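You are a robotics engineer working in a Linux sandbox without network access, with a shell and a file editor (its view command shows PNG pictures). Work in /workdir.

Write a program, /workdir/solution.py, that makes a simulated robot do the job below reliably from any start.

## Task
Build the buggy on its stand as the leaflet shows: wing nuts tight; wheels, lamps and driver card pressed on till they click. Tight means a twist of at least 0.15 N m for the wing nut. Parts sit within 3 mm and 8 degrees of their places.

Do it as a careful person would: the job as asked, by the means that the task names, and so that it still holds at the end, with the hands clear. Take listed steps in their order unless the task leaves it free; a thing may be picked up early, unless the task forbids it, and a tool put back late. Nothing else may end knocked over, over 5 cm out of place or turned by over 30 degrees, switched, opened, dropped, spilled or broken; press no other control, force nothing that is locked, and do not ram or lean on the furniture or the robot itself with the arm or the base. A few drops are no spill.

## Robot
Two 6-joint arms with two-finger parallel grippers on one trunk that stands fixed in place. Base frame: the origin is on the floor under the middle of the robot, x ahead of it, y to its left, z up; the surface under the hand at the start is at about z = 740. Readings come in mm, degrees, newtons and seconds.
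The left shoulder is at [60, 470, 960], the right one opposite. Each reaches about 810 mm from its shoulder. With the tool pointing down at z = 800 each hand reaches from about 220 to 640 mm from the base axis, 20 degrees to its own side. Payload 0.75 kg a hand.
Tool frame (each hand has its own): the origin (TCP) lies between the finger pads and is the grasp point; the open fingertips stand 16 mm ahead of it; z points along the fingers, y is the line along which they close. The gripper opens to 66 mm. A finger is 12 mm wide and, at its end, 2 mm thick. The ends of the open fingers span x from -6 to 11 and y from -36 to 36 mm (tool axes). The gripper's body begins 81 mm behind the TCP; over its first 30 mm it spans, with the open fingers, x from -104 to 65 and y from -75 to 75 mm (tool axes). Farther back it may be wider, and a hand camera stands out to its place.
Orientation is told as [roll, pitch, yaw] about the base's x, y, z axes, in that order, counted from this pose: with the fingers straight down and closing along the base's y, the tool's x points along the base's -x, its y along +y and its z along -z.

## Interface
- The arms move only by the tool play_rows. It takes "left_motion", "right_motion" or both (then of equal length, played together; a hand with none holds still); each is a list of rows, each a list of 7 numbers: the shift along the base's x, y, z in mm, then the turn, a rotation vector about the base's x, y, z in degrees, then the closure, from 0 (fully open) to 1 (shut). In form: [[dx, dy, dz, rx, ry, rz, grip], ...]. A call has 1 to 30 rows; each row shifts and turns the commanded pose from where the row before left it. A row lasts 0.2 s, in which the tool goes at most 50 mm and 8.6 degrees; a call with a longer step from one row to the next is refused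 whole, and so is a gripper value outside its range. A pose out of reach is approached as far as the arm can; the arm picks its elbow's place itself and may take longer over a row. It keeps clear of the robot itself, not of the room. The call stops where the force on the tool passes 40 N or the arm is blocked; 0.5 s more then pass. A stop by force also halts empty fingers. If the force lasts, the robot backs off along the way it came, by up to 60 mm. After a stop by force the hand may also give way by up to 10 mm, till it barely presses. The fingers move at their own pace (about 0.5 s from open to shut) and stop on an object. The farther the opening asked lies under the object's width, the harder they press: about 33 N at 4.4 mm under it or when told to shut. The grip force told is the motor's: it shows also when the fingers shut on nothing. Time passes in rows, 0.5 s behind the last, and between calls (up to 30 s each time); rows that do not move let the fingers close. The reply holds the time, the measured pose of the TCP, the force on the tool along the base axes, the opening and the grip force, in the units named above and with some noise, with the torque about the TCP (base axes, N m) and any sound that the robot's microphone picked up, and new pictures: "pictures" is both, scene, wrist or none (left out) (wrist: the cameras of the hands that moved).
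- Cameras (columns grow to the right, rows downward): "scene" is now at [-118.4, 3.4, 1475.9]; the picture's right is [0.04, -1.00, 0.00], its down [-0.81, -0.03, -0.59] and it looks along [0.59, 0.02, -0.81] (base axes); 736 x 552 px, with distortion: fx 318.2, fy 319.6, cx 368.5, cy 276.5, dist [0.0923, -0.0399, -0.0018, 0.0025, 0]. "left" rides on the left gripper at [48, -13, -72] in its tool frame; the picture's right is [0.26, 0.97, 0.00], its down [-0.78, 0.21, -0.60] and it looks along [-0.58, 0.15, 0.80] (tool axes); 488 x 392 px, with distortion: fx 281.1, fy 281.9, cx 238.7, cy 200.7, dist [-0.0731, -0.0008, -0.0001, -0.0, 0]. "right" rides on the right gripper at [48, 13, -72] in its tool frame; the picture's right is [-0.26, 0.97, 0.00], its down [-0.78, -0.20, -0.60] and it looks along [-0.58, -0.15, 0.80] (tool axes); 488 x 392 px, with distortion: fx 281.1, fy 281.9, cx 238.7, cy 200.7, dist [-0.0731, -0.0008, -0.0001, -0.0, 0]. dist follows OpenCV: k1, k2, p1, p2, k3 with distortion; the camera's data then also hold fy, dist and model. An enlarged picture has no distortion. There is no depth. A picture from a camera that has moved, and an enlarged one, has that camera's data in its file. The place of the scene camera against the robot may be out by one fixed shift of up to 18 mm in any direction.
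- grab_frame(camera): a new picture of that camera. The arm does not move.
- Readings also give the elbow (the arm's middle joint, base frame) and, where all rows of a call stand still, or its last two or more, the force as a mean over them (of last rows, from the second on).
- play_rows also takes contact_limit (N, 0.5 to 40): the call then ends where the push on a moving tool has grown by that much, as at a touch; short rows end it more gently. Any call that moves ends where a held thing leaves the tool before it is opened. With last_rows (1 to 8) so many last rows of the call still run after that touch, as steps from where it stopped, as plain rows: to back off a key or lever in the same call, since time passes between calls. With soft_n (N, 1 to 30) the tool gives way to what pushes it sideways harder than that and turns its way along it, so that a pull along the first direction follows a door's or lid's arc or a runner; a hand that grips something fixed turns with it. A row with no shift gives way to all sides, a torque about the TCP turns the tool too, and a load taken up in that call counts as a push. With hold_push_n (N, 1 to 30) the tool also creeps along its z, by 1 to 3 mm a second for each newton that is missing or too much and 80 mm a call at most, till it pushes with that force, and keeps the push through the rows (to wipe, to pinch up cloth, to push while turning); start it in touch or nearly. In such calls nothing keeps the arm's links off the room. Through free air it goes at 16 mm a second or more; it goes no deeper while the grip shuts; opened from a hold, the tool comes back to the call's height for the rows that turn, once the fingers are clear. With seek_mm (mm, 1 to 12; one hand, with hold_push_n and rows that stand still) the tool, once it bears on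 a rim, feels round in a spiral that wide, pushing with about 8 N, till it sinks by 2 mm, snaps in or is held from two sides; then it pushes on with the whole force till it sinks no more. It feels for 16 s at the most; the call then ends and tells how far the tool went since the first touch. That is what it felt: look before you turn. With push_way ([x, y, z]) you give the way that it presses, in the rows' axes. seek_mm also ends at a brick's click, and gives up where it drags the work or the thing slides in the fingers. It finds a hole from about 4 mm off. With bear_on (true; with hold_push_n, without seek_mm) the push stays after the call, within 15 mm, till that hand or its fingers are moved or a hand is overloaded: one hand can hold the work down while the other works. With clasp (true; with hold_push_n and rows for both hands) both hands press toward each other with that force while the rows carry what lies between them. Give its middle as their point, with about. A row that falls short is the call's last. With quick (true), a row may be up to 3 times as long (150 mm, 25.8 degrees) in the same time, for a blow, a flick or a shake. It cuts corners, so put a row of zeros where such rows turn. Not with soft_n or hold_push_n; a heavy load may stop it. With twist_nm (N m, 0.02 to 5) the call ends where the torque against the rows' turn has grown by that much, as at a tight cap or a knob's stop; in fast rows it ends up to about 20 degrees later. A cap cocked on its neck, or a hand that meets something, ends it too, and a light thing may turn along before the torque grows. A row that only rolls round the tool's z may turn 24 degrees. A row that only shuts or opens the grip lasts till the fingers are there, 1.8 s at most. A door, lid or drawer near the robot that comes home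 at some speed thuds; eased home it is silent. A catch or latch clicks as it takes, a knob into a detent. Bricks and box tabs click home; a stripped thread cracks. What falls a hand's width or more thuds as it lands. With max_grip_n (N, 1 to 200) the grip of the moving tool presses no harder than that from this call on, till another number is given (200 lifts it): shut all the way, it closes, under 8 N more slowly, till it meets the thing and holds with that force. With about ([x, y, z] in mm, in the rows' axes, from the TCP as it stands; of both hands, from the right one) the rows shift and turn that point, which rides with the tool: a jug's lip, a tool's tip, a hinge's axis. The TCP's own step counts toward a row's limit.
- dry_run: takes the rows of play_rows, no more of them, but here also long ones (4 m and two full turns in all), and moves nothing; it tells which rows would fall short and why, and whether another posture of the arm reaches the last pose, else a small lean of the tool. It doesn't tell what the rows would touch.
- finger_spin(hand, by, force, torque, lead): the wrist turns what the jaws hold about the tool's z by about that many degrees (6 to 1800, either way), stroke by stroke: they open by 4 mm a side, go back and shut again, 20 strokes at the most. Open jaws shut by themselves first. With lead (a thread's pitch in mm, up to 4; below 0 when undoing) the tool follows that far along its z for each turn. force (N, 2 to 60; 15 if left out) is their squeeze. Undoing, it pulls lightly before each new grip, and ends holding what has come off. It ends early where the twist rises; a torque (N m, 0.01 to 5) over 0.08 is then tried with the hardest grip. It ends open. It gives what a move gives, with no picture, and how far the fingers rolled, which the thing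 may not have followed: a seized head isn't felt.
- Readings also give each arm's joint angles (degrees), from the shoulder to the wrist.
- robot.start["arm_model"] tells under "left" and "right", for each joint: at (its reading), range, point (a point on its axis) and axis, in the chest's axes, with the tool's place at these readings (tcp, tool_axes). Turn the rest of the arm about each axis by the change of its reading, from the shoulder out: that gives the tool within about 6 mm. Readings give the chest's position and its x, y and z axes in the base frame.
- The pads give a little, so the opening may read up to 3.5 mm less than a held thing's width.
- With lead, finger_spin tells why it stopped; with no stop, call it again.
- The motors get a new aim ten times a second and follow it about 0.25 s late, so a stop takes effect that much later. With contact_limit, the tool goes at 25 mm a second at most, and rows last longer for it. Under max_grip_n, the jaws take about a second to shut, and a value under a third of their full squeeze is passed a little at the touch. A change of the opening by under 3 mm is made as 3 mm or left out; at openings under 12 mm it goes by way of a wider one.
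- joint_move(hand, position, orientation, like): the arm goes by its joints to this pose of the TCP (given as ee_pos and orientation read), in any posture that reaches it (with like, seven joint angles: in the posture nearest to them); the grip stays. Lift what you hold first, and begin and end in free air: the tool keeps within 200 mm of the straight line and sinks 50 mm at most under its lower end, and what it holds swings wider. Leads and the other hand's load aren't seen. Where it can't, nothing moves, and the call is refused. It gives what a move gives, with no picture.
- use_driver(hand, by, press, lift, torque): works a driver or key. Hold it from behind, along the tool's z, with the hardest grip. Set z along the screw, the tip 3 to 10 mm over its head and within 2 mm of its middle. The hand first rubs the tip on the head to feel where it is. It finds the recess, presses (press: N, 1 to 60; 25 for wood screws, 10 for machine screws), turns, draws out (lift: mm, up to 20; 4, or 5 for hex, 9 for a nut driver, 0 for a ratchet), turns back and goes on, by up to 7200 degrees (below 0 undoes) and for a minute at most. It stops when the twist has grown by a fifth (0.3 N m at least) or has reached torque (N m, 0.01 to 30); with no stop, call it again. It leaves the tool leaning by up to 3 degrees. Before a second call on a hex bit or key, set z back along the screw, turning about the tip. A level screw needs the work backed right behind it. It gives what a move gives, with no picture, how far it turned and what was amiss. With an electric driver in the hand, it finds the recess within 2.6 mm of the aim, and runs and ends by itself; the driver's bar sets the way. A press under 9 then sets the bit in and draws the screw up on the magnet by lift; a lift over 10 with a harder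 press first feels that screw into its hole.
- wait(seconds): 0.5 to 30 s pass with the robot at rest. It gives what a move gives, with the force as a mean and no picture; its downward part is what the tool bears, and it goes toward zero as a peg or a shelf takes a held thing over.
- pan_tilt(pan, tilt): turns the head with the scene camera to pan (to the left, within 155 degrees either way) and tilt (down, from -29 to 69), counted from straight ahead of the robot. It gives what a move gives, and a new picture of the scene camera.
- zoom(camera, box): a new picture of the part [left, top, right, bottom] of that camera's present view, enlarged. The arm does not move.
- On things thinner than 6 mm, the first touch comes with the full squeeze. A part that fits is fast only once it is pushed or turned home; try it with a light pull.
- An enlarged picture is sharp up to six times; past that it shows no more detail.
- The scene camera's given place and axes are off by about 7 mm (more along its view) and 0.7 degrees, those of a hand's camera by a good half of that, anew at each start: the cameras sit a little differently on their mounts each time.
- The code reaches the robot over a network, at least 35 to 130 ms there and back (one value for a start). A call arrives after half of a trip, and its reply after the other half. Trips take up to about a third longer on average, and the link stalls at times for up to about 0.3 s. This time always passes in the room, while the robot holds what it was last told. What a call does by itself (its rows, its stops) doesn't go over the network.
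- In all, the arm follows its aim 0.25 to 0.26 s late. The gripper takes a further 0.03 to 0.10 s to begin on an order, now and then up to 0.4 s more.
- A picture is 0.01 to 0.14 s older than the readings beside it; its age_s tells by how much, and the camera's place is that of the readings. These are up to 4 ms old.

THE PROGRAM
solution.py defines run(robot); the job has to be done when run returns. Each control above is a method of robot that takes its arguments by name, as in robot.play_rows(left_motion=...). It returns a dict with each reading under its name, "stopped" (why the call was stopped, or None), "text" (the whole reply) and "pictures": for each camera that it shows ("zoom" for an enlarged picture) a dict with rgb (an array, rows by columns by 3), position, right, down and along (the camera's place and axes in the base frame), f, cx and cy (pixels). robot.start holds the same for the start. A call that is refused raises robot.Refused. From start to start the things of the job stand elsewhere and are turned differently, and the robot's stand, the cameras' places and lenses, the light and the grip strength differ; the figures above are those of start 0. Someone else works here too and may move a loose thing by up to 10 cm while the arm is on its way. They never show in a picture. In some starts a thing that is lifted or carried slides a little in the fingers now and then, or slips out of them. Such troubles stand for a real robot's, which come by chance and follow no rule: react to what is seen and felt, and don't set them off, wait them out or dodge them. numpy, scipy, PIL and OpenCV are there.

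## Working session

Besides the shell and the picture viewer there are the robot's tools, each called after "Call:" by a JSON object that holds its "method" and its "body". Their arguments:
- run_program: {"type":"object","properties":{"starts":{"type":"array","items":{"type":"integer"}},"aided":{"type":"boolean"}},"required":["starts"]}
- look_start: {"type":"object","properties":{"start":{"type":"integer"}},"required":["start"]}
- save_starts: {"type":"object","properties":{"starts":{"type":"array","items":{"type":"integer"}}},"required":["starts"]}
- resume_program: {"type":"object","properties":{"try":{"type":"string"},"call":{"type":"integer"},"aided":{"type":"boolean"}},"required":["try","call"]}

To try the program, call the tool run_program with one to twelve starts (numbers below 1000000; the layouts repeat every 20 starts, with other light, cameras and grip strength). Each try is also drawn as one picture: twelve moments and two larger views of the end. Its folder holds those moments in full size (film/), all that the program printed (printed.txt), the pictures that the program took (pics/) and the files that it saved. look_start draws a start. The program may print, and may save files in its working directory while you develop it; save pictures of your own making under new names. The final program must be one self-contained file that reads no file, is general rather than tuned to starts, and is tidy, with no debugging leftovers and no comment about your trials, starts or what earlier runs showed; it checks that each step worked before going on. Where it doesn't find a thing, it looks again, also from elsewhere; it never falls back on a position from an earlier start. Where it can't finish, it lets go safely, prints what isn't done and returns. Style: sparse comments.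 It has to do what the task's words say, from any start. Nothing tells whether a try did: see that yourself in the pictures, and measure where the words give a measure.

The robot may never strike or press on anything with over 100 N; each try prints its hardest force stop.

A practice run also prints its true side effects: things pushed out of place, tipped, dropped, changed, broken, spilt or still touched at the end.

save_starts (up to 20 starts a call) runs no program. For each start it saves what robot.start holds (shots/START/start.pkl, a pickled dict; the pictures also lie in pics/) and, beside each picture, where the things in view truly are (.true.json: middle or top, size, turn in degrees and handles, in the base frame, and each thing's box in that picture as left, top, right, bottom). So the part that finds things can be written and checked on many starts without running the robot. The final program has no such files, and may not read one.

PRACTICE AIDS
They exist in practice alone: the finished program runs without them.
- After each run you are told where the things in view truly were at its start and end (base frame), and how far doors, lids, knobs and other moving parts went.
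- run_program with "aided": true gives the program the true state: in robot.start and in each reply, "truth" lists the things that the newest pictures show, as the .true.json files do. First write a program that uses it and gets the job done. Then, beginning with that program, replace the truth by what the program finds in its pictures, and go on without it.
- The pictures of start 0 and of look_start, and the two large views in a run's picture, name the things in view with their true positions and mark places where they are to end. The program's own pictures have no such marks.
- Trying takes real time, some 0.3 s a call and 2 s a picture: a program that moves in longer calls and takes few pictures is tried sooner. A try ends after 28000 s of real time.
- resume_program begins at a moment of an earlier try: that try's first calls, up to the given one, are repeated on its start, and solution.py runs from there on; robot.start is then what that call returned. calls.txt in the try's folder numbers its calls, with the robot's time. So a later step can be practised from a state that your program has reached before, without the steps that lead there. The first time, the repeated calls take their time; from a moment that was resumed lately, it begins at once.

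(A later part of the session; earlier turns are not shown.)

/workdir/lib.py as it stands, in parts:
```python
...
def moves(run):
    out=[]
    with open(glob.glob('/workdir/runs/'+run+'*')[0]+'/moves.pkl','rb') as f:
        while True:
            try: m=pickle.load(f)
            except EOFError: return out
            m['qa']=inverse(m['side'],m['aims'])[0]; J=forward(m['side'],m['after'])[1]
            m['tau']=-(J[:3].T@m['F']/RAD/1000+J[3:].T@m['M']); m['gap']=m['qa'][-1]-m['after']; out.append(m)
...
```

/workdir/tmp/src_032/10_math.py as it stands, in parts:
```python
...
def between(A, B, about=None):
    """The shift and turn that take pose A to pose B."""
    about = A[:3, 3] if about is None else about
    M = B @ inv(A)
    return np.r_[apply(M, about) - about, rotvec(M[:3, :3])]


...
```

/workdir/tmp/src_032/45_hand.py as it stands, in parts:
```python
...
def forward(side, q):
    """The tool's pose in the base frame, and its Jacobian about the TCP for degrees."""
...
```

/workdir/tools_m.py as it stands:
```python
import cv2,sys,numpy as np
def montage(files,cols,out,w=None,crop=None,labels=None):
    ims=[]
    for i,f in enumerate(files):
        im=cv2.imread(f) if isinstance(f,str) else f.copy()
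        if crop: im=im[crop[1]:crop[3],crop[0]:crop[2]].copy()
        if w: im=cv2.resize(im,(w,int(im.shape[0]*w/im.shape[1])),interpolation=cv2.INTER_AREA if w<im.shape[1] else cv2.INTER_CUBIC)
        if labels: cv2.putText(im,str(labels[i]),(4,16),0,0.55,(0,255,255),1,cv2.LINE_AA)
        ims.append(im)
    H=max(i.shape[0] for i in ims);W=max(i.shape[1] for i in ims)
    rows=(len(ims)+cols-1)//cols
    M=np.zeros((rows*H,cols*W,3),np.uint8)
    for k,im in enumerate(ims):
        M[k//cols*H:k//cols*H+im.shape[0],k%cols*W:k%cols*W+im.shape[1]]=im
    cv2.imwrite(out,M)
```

```bash
cd /workdir && cat > t53.py <<'E'
from lib import *
import re
for r in ('034_start6','034_start9'):
    M={m['n']:m for m in moves(r)}
    log=open('runs/'+r+'/log.txt').read().splitlines()
    ends=[(int(l.split()[0]),l) for l in log if 'pinch off' in l]
    looks=[int(l.split()[0]) for l in log if ' part ' in l]
    for n,l in ends:
        a=max(k for k in looks if k<n)
        if n-a<4: print(n-a,l); continue
        print(l)
        for k in range(a+1,n+1):
            m=M[k]; print('    ',k,len(m['aims'])-1,'daim',(m['qa'][-1]-m['qa'][0])[:5],'dq',(m['after']-m['before'])[:5],'gap',(m['gap']-m['lead'])[:5],'band',m['band'][:5])
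E
./r t53.py | head -120
```

```text
2 22 53s pinch off [-0.9 -0.3 -0.4 -0.2 0.1 0.0]
1 65 140s pinch off [-0.7 -0.4 0.4 -0.1 0.3 0.2]
90 169s pinch off [1.0 -0.8 -0.1 0.0 0.1 -0.2]
     86 3 daim [ 0.34  0.85 -0.58 -0.17 -0.6 ] dq [ 0.03  1.05  0.05 -0.02 -0.74] gap [ 0.3   0.51 -0.23 -0.18 -0.04] band [0.15 0.71 0.36 0.1  0.13]
     87 1 daim [ 0.06 -0.4  -0.21 -0.03 -0.15] dq [-0.    0.12 -0.34  0.   -0.2 ] gap [ 0.32  0.07 -0.1  -0.21 -0.  ] band [0.16 0.7  0.36 0.1  0.13]
     88 1 daim [ 0.05 -0.93  0.69 -0.01  0.26] dq [ 0.    0.04 -0.12  0.01  0.36] gap [ 0.33 -0.91  0.72 -0.22 -0.12] band [0.17 0.71 0.36 0.1  0.13]
     89 1 daim [ 0.04 -0.01  0.01 -0.01 -0.28] dq [ 0.01 -0.03  0.03 -0.   -0.01] gap [ 0.32 -0.88  0.69 -0.22 -0.36] band [0.17 0.71 0.36 0.1  0.12]
     90 1 daim [ 0.03 -0.01  0.08 -0.01 -0.02] dq [ 0.01 -0.03  0.03 -0.   -0.01] gap [ 0.32 -0.85  0.66 -0.22 -0.35] band [0.18 0.71 0.37 0.1  0.12]
109 200s pinch off [-0.2 1.4 -0.9 0.2 0.3 0.1]
     105 2 daim [ 0.29  0.55 -0.23 -0.32 -1.03] dq [ 0.02  0.88 -0.52 -0.31 -0.33] gap [ 0.23  0.41  0.18 -0.31 -0.54] band [0.12 0.68 0.3  0.13 0.09]
     106 1 daim [-0.01  0.11  0.02 -0.01 -0.13] dq [-0.02  0.12 -0.03 -0.2  -0.4 ] gap [ 0.21  0.44  0.21 -0.1  -0.21] band [0.13 0.68 0.3  0.14 0.1 ]
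     107 1 daim [ 0.04 -1.36  0.58  0.06 -0.08] dq [ 0.    0.02 -0.    0.1  -0.05] gap [ 0.25 -0.93  0.79 -0.15 -0.23] band [0.13 0.68 0.3  0.14 0.1 ]
     108 1 daim [ 0.03 -0.    0.17 -0.1   0.02] dq [ 0.   -0.23  0.78 -0.19 -0.55] gap [ 0.25 -0.71  0.02 -0.04  0.32] band [0.13 0.68 0.32 0.14 0.09]
     109 1 daim [ 0.   -0.02 -0.64  0.28  0.22] dq [-0.   -0.04 -0.09  0.34  0.44] gap [ 0.25 -0.7  -0.53 -0.1   0.06] band [0.13 0.68 0.32 0.14 0.09]
3 135 232s pinch off [-0.2 0.7 -0.5 0.0 0.1 -0.0]
1 157 259s pinch off [-0.0 0.4 1.0 -0.3 0.5 0.2]
227 330s pinch off [-0.6 0.5 -0.9 0.0 0.1 -0.0]
     223 2 daim [ 0.44  1.01 -0.88 -0.36 -0.48] dq [-0.02  1.08 -0.56  0.03 -0.25] gap [ 0.35  0.71 -0.52 -0.22  0.01] band [0.11 0.71 0.32 0.11 0.07]
     224 1 daim [ 0.08  0.19 -0.06  0.01 -0.18] dq [ 0.02  0.13  0.03  0.11 -0.36] gap [ 0.34  0.77 -0.55 -0.28  0.18] band [0.12 0.71 0.32 0.12 0.07]
     225 1 daim [ 0.06  0.03 -0.   -0.03  0.13] dq [-0.    0.25 -0.36 -0.1   0.24] gap [ 0.35  0.56 -0.2  -0.18  0.07] band [0.12 0.71 0.32 0.12 0.07]
     226 1 daim [ 0.07 -1.45  0.64  0.03  0.  ] dq [ 0.16 -0.09  0.18 -0.05 -0.22] gap [ 0.2  -0.79  0.27 -0.13  0.29] band [0.13 0.71 0.32 0.11 0.07]
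     227 1 daim [ 0.01 -0.03 -0.35 -0.01  0.  ] dq [ 0.02 -0.01  0.   -0.07  0.19] gap [ 0.18 -0.82 -0.09 -0.06  0.11] band [0.13 0.71 0.32 0.11 0.07]
3 255 359s pinch off [0.3 -0.6 -0.7 0.1 -0.1 -0.1]
2 277 390s pinch off [-0.7 0.6 -0.2 -0.0 0.0 0.0]
2 396 649s pinch off [0.0 0.2 -0.3 -0.1 0.1 -0.1]
3 510 914s pinch off [-0.5 -0.1 -0.1 0.1 0.1 0.0]
562 976s pinch off [1.8 0.6 1.7 0.0 -0.3 0.2]
     558 2 daim [-0.88  1.7  -2.46  0.93  2.08] dq [-0.59  1.59 -1.8   0.99  2.01] gap [-0.15  0.82 -0.38  0.32 -0.25] band [0.2  0.78 0.4  0.09 0.12]
     559 1 daim [ 0.44  0.22  0.05  0.13 -0.43] dq [-0.02  0.29 -0.11  0.09 -0.19] gap [ 0.27  0.71 -0.14  0.34 -0.45] band [0.2  0.79 0.4  0.09 0.12]
     560 1 daim [ 0.01 -0.83  0.65  0.02 -0.03] dq [ 0.01  0.03  0.25  0.34 -0.5 ] gap [ 0.26 -0.15  0.24  0.01  0.05] band [0.2  0.79 0.4  0.09 0.12]
     561 1 daim [ 0.   -0.57 -0.79 -0.18  0.25] dq [ 0.    0.03 -0.71 -0.49  0.69] gap [ 0.26 -0.74  0.17  0.32 -0.4 ] band [0.2  0.79 0.4  0.09 0.12]
     562 1 daim [ 0.01 -0.18  0.83  0.19 -0.28] dq [ 0.02 -0.06  0.05  0.14 -0.25] gap [ 0.25 -0.84  0.92  0.37 -0.39] band [0.2  0.79 0.4  0.09 0.11]
2 618 1038s pinch off [-0.1 0.0 0.4 0.1 0.1 -0.2]
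2 675 1096s pinch off [0.1 -0.0 -0.6 -0.0 0.1 -0.0]
717 1150s pinch off [-0.8 -0.9 -1.2 -0.1 0.2 0.1]
     713 3 daim [-0.2   0.94 -0.29 -0.76 -0.24] dq [-0.04  1.14 -0.53 -0.29 -0.25] gap [-0.3   0.93 -0.8  -0.69  0.2 ] band [0.16 0.74 0.34 0.11 0.09]
     714 1 daim [-0.11  0.24 -0.24 -0.18  0.1 ] dq [ 0.03  0.32 -0.14 -1.14  0.01] gap [-0.33  0.79 -0.71  0.34  0.24] band [0.16 0.74 0.34 0.11 0.09]
     715 1 daim [-0.05  0.04 -0.07  0.23 -0.  ] dq [ 0.02  0.12 -0.24 -0.08  0.12] gap [-0.36  0.71 -0.47  0.65  0.12] band [0.16 0.74 0.34 0.11 0.09]
     716 1 daim [-0.04 -0.72 -0.    0.01  0.01] dq [-0.08 -0.01 -0.03  0.24 -0.04] gap [-0.28 -0.01 -0.44  0.4   0.17] band [0.16 0.74 0.34 0.11 0.09]
     717 1 daim [-0.02 -0.36 -0.02  0.01 -0.03] dq [-0.05  0.   -0.06  0.51  0.14] gap [-0.23 -0.36 -0.4  -0.11  0.02] band [0.16 0.74 0.34 0.11 0.09]
734 1182s pinch off [0.3 0.4 -0.5 -0.0 -0.1 -0.2]
     731 1 daim [ 0.3   0.76 -0.38 -0.41 -0.4 ] dq [-0.05  1.05 -0.97 -0.19 -0.07] gap [ 0.18  0.37  0.05 -0.18 -0.25] band [0.16 0.74 0.35 0.11 0.09]
     732 1 daim [ 0.07 -1.4   0.68 -0.06 -0.07] dq [ 0.03 -0.04  0.33 -0.3  -0.25] gap [ 0.23 -0.88  0.32  0.07 -0.08] band [0.16 0.74 0.35 0.11 0.09]
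     733 1 daim [-0.   -0.   -0.17  0.23  0.04] dq [-0.02 -0.1   0.21  0.03 -0.18] gap [ 0.24 -0.78 -0.07  0.25  0.14] band [0.16 0.74 0.35 0.11 0.09]
     734 1 daim [-0.   -0.03 -0.52  0.    0.14] dq [ 0.   -0.06 -0.03  0.12 -0.2 ] gap [ 0.24 -0.74 -0.55  0.13  0.48] band [0.16 0.74 0.35 0.11 0.09]
751 1211s pinch off [-0.3 -0.6 -0.1 -0.2 0.2 0.1]
     748 3 daim [-0.09  0.63  0.62 -0.33 -1.17] dq [ 0.03  0.38  0.97 -0.33 -1.51] gap [ 0.07  0.7   0.65 -0.5  -0.55] band [0.16 0.75 0.34 0.11 0.09]
     749 1 daim [ 0.    0.19 -0.07 -0.07 -0.17] dq [ 0.01  0.18  0.12 -0.07 -0.14] gap [ 0.05  0.66  0.5  -0.45 -0.54] band [0.16 0.75 0.34 0.11 0.09]
     750 1 daim [-0.04 -0.8  -0.06 -0.04 -0.04] dq [ 0.02  0.07 -0.12  0.09 -0.01] gap [-0.01 -0.21  0.62 -0.54 -0.52] band [0.16 0.75 0.34 0.11 0.09]
     751 1 daim [-0.08 -0.68  0.02 -0.04 -0.02] dq [-0.02 -0.   -0.05 -0.14 -0.08] gap [-0.09 -0.88  0.67 -0.4  -0.44] band [0.16 0.75 0.34 0.11 0.09]
776 1244s pinch off [0.1 0.0 -0.5 -0.0 0.1 0.0]
     772 2 daim [ 0.34  0.86  0.59 -0.09 -0.57] dq [-0.03  0.65  0.16  0.02 -0.77] gap [ 0.64  0.94  0.44 -0.47 -0.06] band [0.22 0.8  0.39 0.12 0.1 ]
     773 1 daim [ 0.19  0.22  0.01 -0.07 -0.13] dq [ 0.03  0.4  -0.15 -0.02  0.04] gap [ 0.62  0.72  0.6  -0.45 -0.24] band [0.22 0.8  0.39 0.12 0.1 ]
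     774 1 daim [ 0.13 -1.05 -0.02 -0.05 -0.01] dq [ 0.34  0.02  0.07 -0.17  0.17] gap [ 0.29 -0.33  0.5  -0.28 -0.41] band [0.22 0.8  0.39 0.12 0.1 ]
     775 1 daim [ 0.02 -0.5   0.03 -0.02 -0.04] dq [ 0.03 -0.04  0.07 -0.05  0.07] gap [ 0.26 -0.78  0.44 -0.23 -0.48] band [0.22 0.8  0.39 0.12 0.1 ]
     776 1 daim [ 0.02 -0.09  0.03 -0.01 -0.04] dq [-0.    0.   -0.04 -0.01 -0.38] gap [ 0.28 -0.86  0.49 -0.21 -0.1 ] band [0.22 0.8  0.39 0.12 0.1 ]
3 806 1286s pinch off [0.2 -1.0 0.1 0.2 -0.2 -0.2]
825 1320s pinch off [0.1 0.9 -0.7 0.1 0.3 0.2]
     821 2 daim [ 0.24  0.74  0.9  -0.86 -1.16] dq [ 0.06  0.66  0.26 -1.01 -1.11] gap [ 0.23  0.78  0.27 -0.26 -0.13] band [0.15 0.75 0.34 0.11 0.09]
     822 1 daim [ 0.04  0.18 -0.38 -0.12 -0.11] dq [ 0.03  0.33 -0.03 -0.03  0.01] gap [ 0.22  0.62 -0.08 -0.34 -0.24] band [0.15 0.75 0.34 0.11 0.09]
     823 1 daim [ 0.   -1.42 -0.08 -0.02 -0.01] dq [-0.03  0.   -0.04  0.11 -0.21] gap [ 0.25 -0.8  -0.13 -0.45 -0.04] band [0.15 0.75 0.34 0.11 0.09]
     824 1 daim [ 0.01 -0.08  0.1  -0.03  0.17] dq [-0.03 -0.08  0.03  0.01 -0.04] gap [ 0.28 -0.8  -0.06 -0.47  0.16] band [0.15 0.75 0.34 0.11 0.09]
     825 1 daim [ 0.   -0.03 -0.01 -0.02  0.02] dq [ 0.02 -0.02 -0.06  0.09  0.18] gap [ 0.26 -0.82 -0.02 -0.56 -0.  ] band [0.15 0.75 0.34 0.11 0.09]
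2 853 1358s pinch off [0.4 -0.7 0.3 -0.4 0.1 -0.3]
2 868 1384s pinch off [0.4 0.3 -0.2 -0.1 0.1 0.2]
886 1412s pinch off [0.5 -1.4 0.0 -0.1 0.0 -0.0]
     882 2 daim [-1.35 -1.63  2.04  3.2  -3.8 ] dq [-1.15 -0.07  1.62  2.44 -3.46] gap [-0.34 -0.87  0.83  0.71 -0.82] band [0.23 0.79 0.38 0.11 0.09]
     883 1 daim [ 0.03  1.51  0.06  0.08 -0.3 ] dq [-0.19 -0.03  0.53  0.63 -0.78] gap [-0.13  0.7   0.3   0.08 -0.24] band [0.23 0.79 0.38 0.11 0.1 ]
     884 1 daim [ 0.47  0.23 -0.54 -0.15 -0.02] dq [ 0.01  0.22 -0.   -0.14 -0.07] gap [ 0.32  0.71 -0.18  0.06 -0.17] band [0.23 0.79 0.38 0.11 0.1 ]
     885 1 daim [ 0.   -0.93 -0.19  0.15 -0.01] dq [-0.02 -0.   -0.05  0.1   0.11] gap [ 0.34 -0.21 -0.34  0.12 -0.28] band [0.23 0.79 0.38 0.11 0.1 ]
     886 1 daim [ 0.   -0.41 -0.04  0.01  0.  ] dq [-0.03 -0.06 -0.07 -0.14 -0.07] gap [ 0.37 -0.55 -0.3   0.27 -0.21] band [0.23 0.79 0.38 0.11 0.1 ]
914 1460s pinch off [1.1 -2.0 0.2 -0.3 0.0 -0.1]
     910 2 daim [-0.75  0.81 -1.29  2.54 -0.34] dq [-0.46  0.62 -0.69  2.22 -1.04] gap [-0.13  0.73 -0.37  0.49  0.34] band [0.23 0.79 0.38 0.11 0.1 ]
     911 1 daim [0.54 0.09 0.2  0.07 0.08] dq [-0.04  0.15 -0.12  0.46  0.02] gap [ 0.38  0.74 -0.15  0.02  0.34] band [0.22 0.79 0.37 0.11 0.1 ]
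     912 1 daim [ 0.   -0.69  0.66 -0.24  0.02] dq [ 0.   -0.02 -0.01 -0.31  0.15] gap [0.38 0.06 0.53 0.11 0.18] band [0.22 0.79 0.37 0.11 0.1 ]
     913 1 daim [ 0.04 -0.27 -0.    0.2   0.01] dq [ 0.02 -0.03  0.11 -0.08  0.5 ] gap [ 0.36 -0.19  0.42  0.42 -0.32] band [0.23 0.79 0.37 0.11 0.1 ]
     914 1 daim [ 0.07 -0.07  0.03  0.06 -0.2 ] dq [-0.01 -0.01 -0.02  0.05 -0.11] gap [ 0.38 -0.26  0.48  0.38 -0.42] band [0.23 0.79 0.37 0.12 0.1 ]
23 49s pinch off [-0.2 0.3 -0.6 -0.0 0.1 0.5]
     20 2 daim [ 0.09  0.9   0.16 -1.29 -0.88] dq [ 0.01  0.99  0.2  -2.07 -1.  ] gap [0.43 0.58 0.33 0.09 0.02] band [0.23 0.68 0.4  0.11 0.1 ]
     21 1 daim [ 0.09  0.13 -0.63 -0.31 -0.04] dq [ 0.12  0.07  0.1  -0.39 -0.04] gap [ 0.33  0.69 -0.41  0.19  0.02] band [0.25 0.67 0.4  0.11 0.1 ]
     22 1 daim [ 0.02  0.03 -0.2   0.21  0.07] dq [ 0.08  0.13 -0.14  0.3  -0.01] gap [ 0.25  0.58 -0.46  0.11  0.1 ] band [0.25 0.67 0.4  0.11 0.1 ]
     23 1 daim [ 0.   -1.03 -0.03  0.    0.05] dq [ 0.02 -0.   -0.16  0.16  0.29] gap [ 0.23 -0.45 -0.33 -0.05 -0.14] band [0.25 0.67 0.4  0.11 0.1 ]
3 47 80s pinch off [0.0 -0.3 -0.4 0.1 0.1 -0.3]
3 76 117s pinch off [-0.2 0.2 -0.2 -0.0 -0.1 0.1]
2 98 148s pinch off [0.2 0.7 -0.9 -0.2 0.0 -0.2]
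1 123 179s pinch off [0.4 0.5 0.9 0.2 -0.2 0.1]
3 147 202s pinch off [0.1 -0.5 -0.5 0.0 -0.2 0.1]
3 176 233s pinch off [0.2 -0.1 -0.2 0.1 0.0 -0.3]
2 344 563s pinch off [0.4 0.6 -0.2 -0.1 -0.0 0.3]
2 461 801s pinch off [-0.6 -0.3 -0.1 0.1 -0.0 -0.1]
2 588 928s pinch off [-0.4 0.4 -0.7 0.1 0.0 -0.4]
660 1048s pinch off [8.9 -13.6 15.9 -1.4 -0.6 -1.7]
     656 12 daim [ 0.91  0.84  2.18 -4.8  -4.04] dq [ 0.73  0.75  2.36 -4.59 -4.32] gap [ 2.32  3.58  0.68  2.68 -3.03] band [0.27 0.77 0.34 0.05 0.08]
     657 3 daim [ 0.21  0.4  -0.17 -0.1  -0.12] dq [ 0.39  0.26  0.06 -0.54 -0.1 ] gap [ 1.99  3.52  0.48  3.08 -2.97] band [0.27 0.77 0.34 0.05 0.08]
     658 3 daim [ 0.16  0.21 -0.    0.02 -0.08] dq [ 0.01  0.12  0.04 -0.04  0.07] gap [ 1.99  3.39  0.42  3.1  -3.02] band [0.27 0.77 0.34 0.05 0.08]
     659 3 daim [ 0.15  0.19 -0.04  0.04 -0.09] dq [0.21 0.21 0.04 0.1  0.25] gap [ 1.78  3.19  0.33  3.   -3.26] band [0.27 0.77 0.34 0.05 0.08]
     660 3 daim [ 0.14  0.18 -0.03  0.03 -0.09] dq [ 0.29  0.31 -0.03  0.02 -0.29] gap [ 1.5   2.88  0.31  2.97 -2.97] band [0.27 0.77 0.34 0.05 0.08]
677 1078s pinch off [4.1 -8.6 5.3 -2.5 0.8 -1.6]
     673 6 daim [ 0.01  0.99  0.71  1.25 -0.7 ] dq [-0.05  0.76  0.42  1.21 -0.92] gap [ 0.74  2.68 -0.12  3.58 -0.3 ] band [0.27 0.77 0.34 0.06 0.08]
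     674 2 daim [ 0.09  0.38 -0.59  0.16 -0.05] dq [ 0.03  0.23 -0.11 -0.03 -0.63] gap [ 0.71  2.63 -0.6   3.67  0.25] band [0.27 0.77 0.34 0.06 0.08]
     675 2 daim [ 0.08  0.16 -0.1   0.08  0.2 ] dq [-0.03  0.09  0.05  0.41  0.17] gap [ 0.74  2.53 -0.65  3.24  0.24] band [0.27 0.77 0.34 0.06 0.08]
     676 2 daim [ 0.09  0.18 -0.12  0.09  0.04] dq [ 0.03  0.18 -0.05 -0.41  0.25] gap [ 0.72  2.34 -0.61  3.64 -0.01] band [0.27 0.77 0.34 0.06 0.08]
     677 2 daim [ 0.07  0.14 -0.11  0.09 -0.13] dq [ 0.01  0.37 -0.3  -0.14  0.12] gap [ 0.71  1.97 -0.31  3.76 -0.28] band [0.27 0.77 0.35 0.06 0.08]
```

```bash
cd /workdir/runs && for s in 032_start12 034_start6 034_start11 034_start9; do echo == $s; grep -E " push |SOUND|STOP|ENTERED.*(wheel|lamp|card)|thumb " $s/log.txt | sed -e 's/(array(//; s/), array(.*//' | cut -c1-150; done
```

```text
== 032_start12
284 529s STOP stopped in row 24 (left hand): the torque grew by the amount asked; the commanded pose is now the measured one
304 556s STOP stopped in row 10 (left hand): the torque grew by the amount asked; the commanded pose is now the measured one
338 592s ENTERED rear left wheel 0
339 593s thumb right 0.00 [85.1 -215.0 0.0] lean 0.00
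346 602s thumb off [0.7 0.5 0.6 0.1 -0.0 0.0]
348 604s push 6 gone [0.8 -0.8 -0.2] F [-9.2 13.0 5.8] [ 2.3,  1.5, 26.9]
350 606s push 9 gone [0.9 -0.9 -0.3] F [-8.6 15.7 8.2] [-1.4, -2.3, 27.9]
352 607s push 12 gone [1.1 -1.0 -0.3] F [-11.1 22.2 9.1] [ 3.1, -1.3, 28.9]
354 609s push 15 gone [1.3 -2.6 -1.3] F [-2.8 18.6 7.8] [ 3.3, -2.3, 28.7]
355 610s SOUND ['snap']
356 611s push 18 gone [1.0 -3.3 -1.1] F [-6.3 22.9 8.4] [-0.7, -5.3, 29.3]
550 858s ENTERED left lamp 1
552 860s SOUND ['snap']
552 860s push 6 gone [0.1 0.3 -1.3] F [-2.0 3.8 16.3] None
576 894s ENTERED driver card 0
578 896s push 6 gone [0.7 0.2 -0.6] F [-4.3 -9.7 10.3] None
579 897s SOUND ['snap']
579 897s push 9 gone [0.8 0.1 -1.3] F [-5.1 -12.3 12.7] None
== 034_start6
245 347s ENTERED rear clamp bar 1
267 374s ENTERED front clamp bar 0
370 613s STOP stopped in row 22 (left hand): the torque grew by the amount asked; the commanded pose is now the measured one
484 884s STOP stopped in row 10 (left hand): the torque grew by the amount asked; the commanded pose is now the measured one
522 925s ENTERED rear left wheel 0
523 926s thumb right 0.25 [84.8 -215.0 0.3] lean 12.00
533 939s thumb off [1.6 0.9 1.0 0.4 -0.4 -0.0]
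535 940s push 6 gone [1.2 -1.3 0.0] F [-3.0 11.4 4.2] [13.9, 10.3, 13.2]
537 942s push 9 gone [1.4 -1.4 -0.2] F [3.4 8.0 8.5] [-0.6, -3.1, 14.6]
539 944s push 12 gone [1.5 -1.6 -0.3] F [1.0 13.1 8.3] [-1.7, -5.5, 15.6]
541 946s push 15 gone [1.8 -1.7 -0.3] F [0.9 14.2 11.0] [ 9.2,  1.4, 17.1]
543 947s push 18 gone [1.8 -2.2 -0.3] F [-3.5 19.3 12.1] [ 3.8, -2.5, 16. ]
545 949s SOUND ['snap']
545 949s push 21 gone [3.6 -6.1 0.0] F [1.6 19.5 10.1] [ -1.6, -10.9,  18.7]
592 1004s ENTERED rear right wheel 5
593 1005s thumb left 0.00 [83.2 215.0 0.0] lean 0.00
599 1013s thumb off [0.8 -0.8 0.9 -0.2 -0.3 -0.1]
601 1015s push 6 gone [2.0 2.4 -0.4] F [-16.8 -25.5 6.5] [-4.5, -0.5, 25.6]
603 1016s push 9 gone [2.2 2.8 -0.4] F [-3.2 -13.1 5.4] [-9.7,  3.4, 25.6]
605 1018s SOUND ['snap']
605 1018s push 12 gone [2.2 4.3 -0.2] F [2.8 -9.3 5.6] [-9. ,  4.5, 27. ]
643 1059s ENTERED front left wheel 1
644 1060s thumb right 0.00 [-43.1 -215.0 0.0] lean 0.00
654 1072s thumb off [2.4 1.2 2.6 0.3 -0.4 -0.2]
656 1073s push 6 gone [1.0 -0.9 -0.6] F [-3.7 10.5 8.4] [ 5.2,  4.3, 13.4]
658 1075s push 9 gone [1.1 -1.0 -0.7] F [-14.3 23.1 10.9] [ 1.5, -1.7, 13.2]
660 1077s push 12 gone [1.3 -1.0 -1.1] F [-7.3 18.4 12.6] [ 1.4, -2.3, 15.3]
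662 1078s SOUND ['snap']
662 1078s push 15 gone [1.4 -2.3 -0.8] F [-2.5 17.9 16.0] [-2.2, -8.5, 15.6]
687 1108s ENTERED front right wheel 0
688 1109s thumb right 0.40 [-41.9 -250.0 0.3] lean 12.00
695 1120s thumb off [0.4 -0.1 0.6 0.1 -0.1 -0.1]
697 1122s push 6 gone [-1.1 1.9 2.5] F [4.8 -11.4 -4.3] [-4.6, -4.8, 24.2]
699 1123s push 9 gone [-1.2 2.9 2.6] F [3.4 -12.1 -4.7] [-0.6,  1.2, 27.2]
701 1125s SOUND ['snap']
701 1125s push 12 gone [-1.2 4.5 2.7] F [5.2 -18.8 -3.9] [ 0.3,  3.5, 26.4]
790 1262s ENTERED left lamp 0
792 1264s push 6 gone [0.0 0.7 -0.4] F [-3.0 -11.9 13.0] None
793 1265s push 9 gone [0.1 0.9 -0.5] F [-1.9 -2.4 15.4] None
794 1266s SOUND ['snap']
794 1266s push 12 gone [0.1 0.8 -1.3] F [-3.5 -7.3 17.5] None
837 1336s ENTERED right lamp 0
839 1338s push 6 gone [0.1 -0.2 -0.4] F [-1.1 -2.1 4.3] None
840 1338s push 9 gone [0.1 -0.3 -0.4] F [-1.1 -2.8 6.2] None
841 1339s push 12 gone [0.1 -0.4 -0.6] F [-1.9 -2.5 10.4] None
842 1340s SOUND ['snap']
842 1340s push 15 gone [0.3 -0.2 -1.6] F [-1.6 -1.5 13.1] None
== 034_start11
143 198s ENTERED rear clamp bar 0
169 228s ENTERED front clamp bar 1
284 478s STOP stopped in row 23 (left hand): the torque grew by the amount asked; the commanded pose is now the measured one
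422 767s STOP stopped in row 10 (left hand): the torque grew by the amount asked; the commanded pose is now the measured one
459 806s ENTERED rear left wheel 0
460 807s thumb right 0.16 [85.5 -215.0 0.3] lean 12.00
470 819s thumb off [0.9 -0.5 1.2 -0.1 -0.1 0.2]
472 820s push 6 gone [0.9 -1.2 -0.1] F [-5.1 11.3 3.7] [13. ,  9.4, 14.5]
474 822s push 9 gone [1.0 -1.2 -0.2] F [-15.7 20.5 5.3] [ 5.8,  2.9, 15. ]
476 824s push 12 gone [1.4 -1.6 -0.4] F [-6.4 18.4 6.6] [ 9.3,  4.2, 16.1]
478 825s push 15 gone [1.7 -2.8 -0.2] F [-8.8 23.2 6.0] [-0.2, -5.1, 17. ]
480 827s push 18 gone [2.2 -3.5 -0.4] F [-6.6 22.6 5.7] [ 6.6, -1.5, 16.7]
481 828s SOUND ['snap']
482 829s STOP stopped in row 1 (left hand): the arm was blocked; the commanded pose is now the measured one
482 829s push 21 gone [1.9 -5.5 -0.1] F [7.7 -4.2 1.7] [1.6, 1.3, 3.1]
== 034_start9
137 190s ENTERED rear clamp bar 0
166 220s ENTERED front clamp bar 3
216 304s STOP stopped in row 9 (right hand): the held thing left the tool; the commanded pose is now the measured one
296 506s STOP stopped in row 13 (right hand): the torque grew by the amount asked; the commanded pose is now the measured one
317 530s STOP stopped in row 9 (right hand): the torque grew by the amount asked; the commanded pose is now the measured one
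433 771s STOP stopped in row 9 (left hand): the torque grew by the amount asked; the commanded pose is now the measured one
600 941s ENTERED rear left wheel 0
601 942s thumb right 0.08 [85.3 -215.0 0.0] lean 0.00
610 952s thumb off [0.1 -0.0 0.7 0.0 -0.0 -0.0]
612 954s push 6 gone [0.0 -1.0 -0.4] F [-5.0 10.1 4.5] [-2.3, -2.2, 25.7]
614 955s push 9 gone [-0.1 -1.1 -0.4] F [-3.2 12.5 5.0] [-10. ,  -6.2,  26.3]
616 957s push 12 gone [0.0 -1.2 -0.6] F [-3.2 14.9 3.7] [ 2.1, -1.2, 27.2]
618 958s push 15 gone [-0.1 -1.6 -0.4] F [-2.0 17.4 5.3] [-10.4, -10.7,  27.7]
620 960s push 18 gone [0.0 -2.0 -0.3] F [2.7 17.6 4.5] [-1.8, -6.9, 29.5]
622 962s STOP stopped in row 1 (left hand): the arm was blocked; the commanded pose is now the measured one
622 962s SOUND ['snap']
622 962s push 21 gone [-0.4 -1.7 -0.1] F [-5.1 2.7 1.1] [-1.1, -1.1,  2.4]
693 1097s ENTERED rear right wheel 0
694 1098s thumb left 0.16 [84.9 215.0 0.3] lean 12.00
704 1109s thumb off [0.8 0.8 1.0 -0.2 0.1 0.1]
706 1111s push 6 gone [-11.1 17.1 -2.4] F [1.9 -1.2 3.4] [-1.7,  2. , 15.3]
730 1167s STOP stopped in row 5 (right hand): the force on the tool passed its limit at 46 N (the readings are from after the stop); the commanded pos
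```

```bash
cd /workdir && cat > t54.py <<'E'
from lib import *
for r,ns in (('032_start12',(348,352,354,356)),('034_start6',(535,539,541,543,545,601,603,605,660,662,699,701)),('034_start11',(472,476,478,480,482)),('034_start9',(612,616,618,620,622))):
    M={m['n']:m for m in moves(r)}
    print(r)
    for n in ns:
        m=M[n]; q=m['before']; T=forward(m['side'],q)[0]
        print(n,m['side'],'q',q.round(0),'lag',between(T,m['aims'][-1]).round(1),'gap',(m['qa'][-1]-q-m['lead']).round(1),'tau',m['tau'].round(1))
E
./r t54.py; grep -n "blocked" runs/*/log.txt | cut -c1-150 | head -20
```

```text
032_start12
348 1 q [ 35.  50.  65.  14.  59. 120.] lag [ -6.7 -26.   13.1  -2.4  -1.8  -1.3] gap [ 2.1  0.4  0.   1.  -1.4  0.1] tau [ 2.3  0.4 -3.3  1.1 -3.   0. ]
352 1 q [ 35.  50.  65.  14.  59. 120.] lag [-16.6 -43.6  16.   -3.4  -2.2  -2.6] gap [ 3.9  0.4 -0.4  1.6 -2.1  0.2] tau [ 5.6  1.  -4.7  2.  -4.3  0.1]
354 1 q [ 35.  50.  65.  14.  59. 120.] lag [-21.7 -52.1  17.5  -4.   -2.5  -3.3] gap [ 4.8  0.3 -0.4  1.9 -2.6  0.2] tau [ 6.9  1.8 -2.2  2.3 -2.5  0.2]
356 1 q [ 35.  50.  65.  14.  58. 120.] lag [-26.7 -58.6  19.6  -4.3  -2.4  -3.9] gap [ 5.5  0.3 -0.7  2.2 -2.4  0.2] tau [ 7.6  1.1 -3.9  2.7 -3.6  0.1]
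034_start6
535 1 q [ 32.  51.  62.   2.  66. -61.] lag [ -6.4 -28.1  11.7  -2.5  -1.9  -2. ] gap [ 2.2  0.4  0.1  1.1 -1.4 -0.2] tau [ 4.4  0.6 -1.8  1.5 -2.  -0. ]
539 1 q [ 32.  51.  62.   2.  65. -61.] lag [-16.2 -48.   13.3  -3.6  -2.3  -3.7] gap [ 4.2  0.5 -0.3  1.8 -2.  -0.2] tau [ 6.3  3.1 -0.1  2.1 -1.6  0. ]
541 1 q [ 32.  51.  62.   2.  65. -61.] lag [-21.5 -57.8  13.9  -4.2  -2.5  -4.5] gap [ 5.2  0.4 -0.3  2.2 -2.6 -0.2] tau [ 6.9  4.4  0.4  2.4 -1.8 -0. ]
543 1 q [ 32.  51.  62.   2.  65. -62.] lag [-27.  -67.4  14.7  -4.7  -2.6  -5.1] gap [ 6.2  0.5 -0.6  2.5 -2.7 -0. ] tau [ 7.8  3.9 -1.3  2.5 -3.1  0.1]
545 1 q [ 33.  51.  62.   2.  65. -61.] lag [-32.5 -76.7  15.4  -5.4  -2.7  -6. ] gap [ 7.1  0.5 -0.6  3.  -3.3 -0.2] tau [ 9.6  3.5 -0.5  3.2 -2.2 -0. ]
601 -1 q [ 47.  60.  52.   7.  29. 124.] lag [-17.8  25.8  18.5   2.8  -1.8   2.1] gap [ 2.3  0.2  0.6  0.9 -1.6 -0.4] tau [ 3.  -0.4 -5.2  0.6 -3.6  0.1]
603 -1 q [ 47.  60.  52.   7.  29. 124.] lag [-26.8  34.7  20.7   3.2  -2.    2.9] gap [ 3.3  0.1  0.5  0.8 -1.9 -0.2] tau [ 4.3  1.3 -1.4  0.7 -1.5  0.1]
605 -1 q [ 47.  60.  52.   7.  29. 125.] lag [-35.9  43.4  23.1   3.7  -2.1   3.9] gap [ 4.3  0.   0.4  1.3 -2.1 -0.5] tau [ 5.7  2.4  0.3  0.9 -0.5  0.1]
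660 1 q [ 43.  37.  89.  -3.  57. -45.] lag [ -7.1 -37.3  11.9  -4.3  -2.8  -2.5] gap [ 3.2  0.3 -0.7  1.2 -2.8  0.4] tau [ 4.1  2.1 -4.4  1.5 -4.4 -0.1]
662 1 q [ 43.  37.  89.  -3.  57. -45.] lag [ -9.9 -44.5  13.1  -5.1  -3.2  -3.3] gap [ 4.   0.3 -0.8  1.5 -3.5  0.2] tau [ 5.4  4.2 -2.3  1.9 -3.8 -0. ]
699 1 q [ 50.  46.  70.   1.  60. -40.] lag [17.7 20.4 11.8  0.9 -0.3  2.3] gap [-2.6 -0.   0.8 -0.9  1.7  0.1] tau [-2.9 -0.2  2.9 -1.   2.7  0.2]
701 1 q [ 50.  46.  70.   1.  60. -40.] lag [21.1 27.6  9.4  1.6  0.1  2.8] gap [-3.3  0.2  0.9 -1.   2.1  0. ] tau [-4.5  1.3  5.3 -1.4  3.9  0.2]
034_start11
472 1 q [ 33.  52.  61.  11.  51. 116.] lag [ -8.3 -31.8  16.   -2.2  -2.3  -2.1] gap [ 2.5  0.4 -0.1  0.6 -1.3  0.1] tau [ 3.7  0.2 -2.2  1.  -1.9  0.1]
476 1 q [ 33.  52.  61.  10.  51. 117.] lag [-20.3 -52.7  19.3  -3.4  -2.7  -3.8] gap [ 4.6  0.4 -0.4  1.4 -2.   0. ] tau [ 6.8  0.9 -3.   1.7 -2.8 -0.1]
478 1 q [ 33.  52.  61.  10.  51. 117.] lag [-26.9 -62.6  21.1  -3.8  -2.8  -4.7] gap [ 5.6  0.4 -0.6  1.7 -2.1 -0. ] tau [ 8.1 -0.3 -4.7  2.3 -3.7  0.1]
480 1 q [ 33.  52.  61.  10.  50. 117.] lag [-33.8 -71.5  22.7  -4.3  -2.8  -5.6] gap [ 6.5  0.3 -0.6  2.2 -2.3 -0.2] tau [ 8.8 -0.2 -4.2  2.4 -3.3 -0. ]
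482 1 q [ 33.  52.  61.  10.  50. 117.] lag [-40.7 -80.   24.4  -4.7  -2.8  -6.3] gap [ 7.5  0.2 -0.8  2.4 -2.3 -0. ] tau [ 0.6  2.6  3.3 -0.   1.8  0.1]
034_start9
612 1 q [34. 52. 79. 85. 24. 32.] lag [-14.9 -26.6  13.6  -1.6  -0.6  -3.3] gap [ 2.5  0.7 -0.7 -0.5  1.2  0.9] tau [ 2.8  1.1 -1.5  0.4  0.2  0.1]
616 1 q [33. 52. 79. 84. 25. 33.] lag [-34.  -45.8  15.6  -2.3  -0.6  -5.8] gap [ 4.8  0.6 -0.5  0.7  1.7 -0.2] tau [ 6.   0.3 -2.2  0.6  1.3  0.1]
618 1 q [33. 52. 79. 83. 25. 33.] lag [-44.1 -55.1  16.7  -2.6  -0.3  -7.2] gap [ 5.9  0.6 -0.5  0.8  2.2 -0.3] tau [ 7.9  1.3 -1.7  0.4  1.8 -0. ]
620 1 q [33. 52. 79. 83. 25. 33.] lag [-54.3 -64.   17.4  -2.6  -0.5  -8.6] gap [ 7.   0.5 -0.4  0.9  2.3 -0.7] tau [10.1  1.4 -0.8  0.2  2.7 -0.1]
622 1 q [33. 52. 79. 84. 25. 33.] lag [-64.7 -72.5  18.3  -2.8  -0.2  -9.9] gap [ 8.1  0.4 -0.4  0.7  2.7 -0.2] tau [-0.7 -0.3 -1.4  0.3 -0.4  0.1]
runs/034_start11/log.txt:537:482 829s STOP stopped in row 1 (left hand): the arm was blocked; the commanded pose is now the measured one
runs/034_start11/log.txt:539:482 829s key stopped in row 1 (left hand) the arm was blocked; the commanded pose is now the measured one
runs/034_start9/log.txt:761:622 962s STOP stopped in row 1 (left hand): the arm was blocked; the commanded pose is now the measured one
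runs/034_start9/log.txt:765:622 962s key stopped in row 1 (left hand) the arm was blocked; the commanded pose is now the measured one
```

```bash
cd /workdir/runs && grep -hE " slide | slid |hold off|SLID" 034_start6/log.txt 034_start14/log.txt | cut -c1-160; cd ..; cat > t55.py <<'E'
from lib import *
for r,ns in (('034_start6',range(25,45)),('034_start6',range(925,945)),('034_start14',range(25,86))):
    M={m['n']:m for m in moves(r)}
    for n in ns:
        if n in M and not M[n]['free'] and len(M[n]['aims'])>2:
            m=M[n]; q=m['after']; T=forward(m['side'],q)[0]
            print(r,n,m['side'],'q',q.round(0),'moved',between(forward(m['side'],m['before'])[0],T).round(1),'lag',between(T,m['aims'][-1]).round(1),'gap',(m['gap']-m['lead']).round(1),'F',m['F'])
E
./r t55.py; awk '$1>=619' runs/034_start14/log.txt | grep -vE " (look|key|load) " | cut -c1-150
```

```text
31 68s slide [-140.0 0.0 0.0] left 1.76 lean 26.00 56 [0.0 0.0 1.0]
42 84s hold off [-1.2 0.1 -0.9 0.1 0.3 -0.1] w 39.80
44 93s slid [-127.2 8.4 0.3 -0.1 -0.5 1.6] w 39.80 F [12.0 -7.9 -9.4]
47 96s BOARD SLID [-127.2 8.9 1.8 0.0 0.0 0.0]
52 102s BOARD SLID [0.9 3.7 -0.6 0.0 0.1 1.6]
919 1467s slide [118.0 -15.4 0.0] left 2.04 lean 22.00 56 [0.0 0.0 1.0]
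930 1486s hold off [1.8 -1.5 9.9 -0.2 -0.8 -0.2] w 39.80
931 1493s slid [100.4 -30.6 -2.3 0.0 -0.2 -1.9] w 39.80 F [-17.3 9.7 12.6]
934 1496s BOARD SLID [101.0 -28.6 -1.7 0.0 0.0 0.0]
939 1504s BOARD SLID [-0.4 -4.3 0.8 -0.0 -0.1 -1.5]
939 1504s slide [17.5 20.1 0.0] left 2.50 lean 34.00 56 [0.0 0.0 1.0]
949 1520s hold off [2.6 -1.4 9.5 0.1 -0.8 0.1] w 39.80
950 1522s slid [-0.1 0.7 0.1 -0.9 -0.1 -2.2] w 39.80 F [-1.8 -12.8 -0.8]
958 1534s slide [17.5 20.1 0.0] left 2.50 lean 34.00 56 [0.0 0.0 1.0]
968 1549s hold off [-0.5 -0.0 -1.7 0.3 0.3 -0.2] w 39.80
969 1551s slid [0.7 0.6 -0.5 -1.0 0.2 -1.8] w 40.10 F [0.7 -14.2 -1.8]
62 149s slide [-49.0 0.0 0.0] left 2.50 lean 30.00 56 [0.0 0.0 1.0]
70 161s hold off [-0.1 0.3 -0.9 -0.1 0.1 0.1] w 39.90
71 164s slid [-26.4 11.9 1.2 0.3 -0.8 1.1] w 40.00 F [14.0 -11.2 -7.0]
74 167s BOARD SLID [-26.5 11.9 -0.1 0.0 0.0 0.0]
622 1105s slide [18.4 -12.2 0.0] right 2.50 lean 34.00 56 [0.0 0.0 1.0]
632 1118s hold off [-2.1 3.4 -4.5 -0.2 0.1 0.8] w 0.00
640 1132s BOARD SLID [5.0 10.9 0.2 0.0 0.0 -0.4]
640 1132s slide [13.5 -22.9 0.0] right 2.50 lean 34.00 56 [0.0 0.0 1.0]
650 1153s hold off [-4.9 4.3 -4.3 0.1 0.1 1.2] w 0.00
034_start6 43 1 q [ 59.  36. 100. -41.  39.  90.] moved [-99.2   8.    1.6  -0.6  -0.8   1.5] lag [-11.7 -15.7  15.8  -1.9  -0.9  -2. ] gap [ 2.1 -1.1  1.1 -0.  -0.3  0.4] F [11.3 -8.5 -6.3]
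034_start6 44 1 q [ 62.  34. 103. -43.  39.  95.] moved [-25.6   0.3   0.3  -0.2  -0.4  -0.3] lag [-10.1 -15.6  15.1  -1.7  -0.5  -1.7] gap [ 1.9 -0.8  0.3  0.8  0.2 -0.5] F [12.  -7.9 -9.4]
034_start6 931 1 q [  53.   45.   80.  -30.   44. -111.] moved [ 98.4 -27.2  -3.4   0.7   0.6  -1.4] lag [24.  15.8  4.7 -0.4 -0.6  1.8] gap [-2.7  0.7 -0.7  0.2  0.1 -1. ] F [-17.3   9.7  12.6]
034_start14 71 1 q [ 63.  48.  77. -35.  47. -90.] moved [-26.6  12.7   0.4   0.7  -0.7   1.3] lag [-19.  -16.8  17.5  -2.1  -0.1  -0.9] gap [ 2.6 -0.8  0.5  0.9  0.3  1. ] F [ 14.  -11.2  -7. ]
619 1095s chassis [0.9 3.3 -0.3 -0.1 -0.0 -4.0] 0.22 243.68
619 1095s PLACED rear wing nut [-1.1 -0.1 -0.2 -1.9 -0.8 -2.1] out [-0.2] 0.51 62.64
622 1105s chassis [1.5 0.9 0.1 0.0 -0.0 -3.1] 0.10 247.11
622 1105s nut [57.0 -0.2 29.8] turned 73.85 tilt 3.04 0.45 6
622 1105s TROUBLE the rear wing nut is not seen on its stud
622 1105s GIVEN UP rear wing nut
622 1105s CHECKPOINT DONE rear wing nut took 725 real 2129
622 1105s slide [18.4 -12.2 0.0] right 2.50 lean 34.00 56 [0.0 0.0 1.0]
632 1118s hold off [-2.1 3.4 -4.5 -0.2 0.1 0.8] w 0.00
634 1122s TROUBLE the stand was not held
640 1132s BOARD SLID [5.0 10.9 0.2 0.0 0.0 -0.4]
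640 1132s survey [('wheel', 0.79), ('wheel', 0.77), ('wheel', 0.72), ('wheel', 0.72), ('_', 0.61), ('driver card', 0.7), ('lamp', 0.92), ('lamp', 0.88
640 1132s slide [13.5 -22.9 0.0] right 2.50 lean 34.00 56 [0.0 0.0 1.0]
650 1153s hold off [-4.9 4.3 -4.3 0.1 0.1 1.2] w 0.00
652 1157s TROUBLE the stand was not held
```

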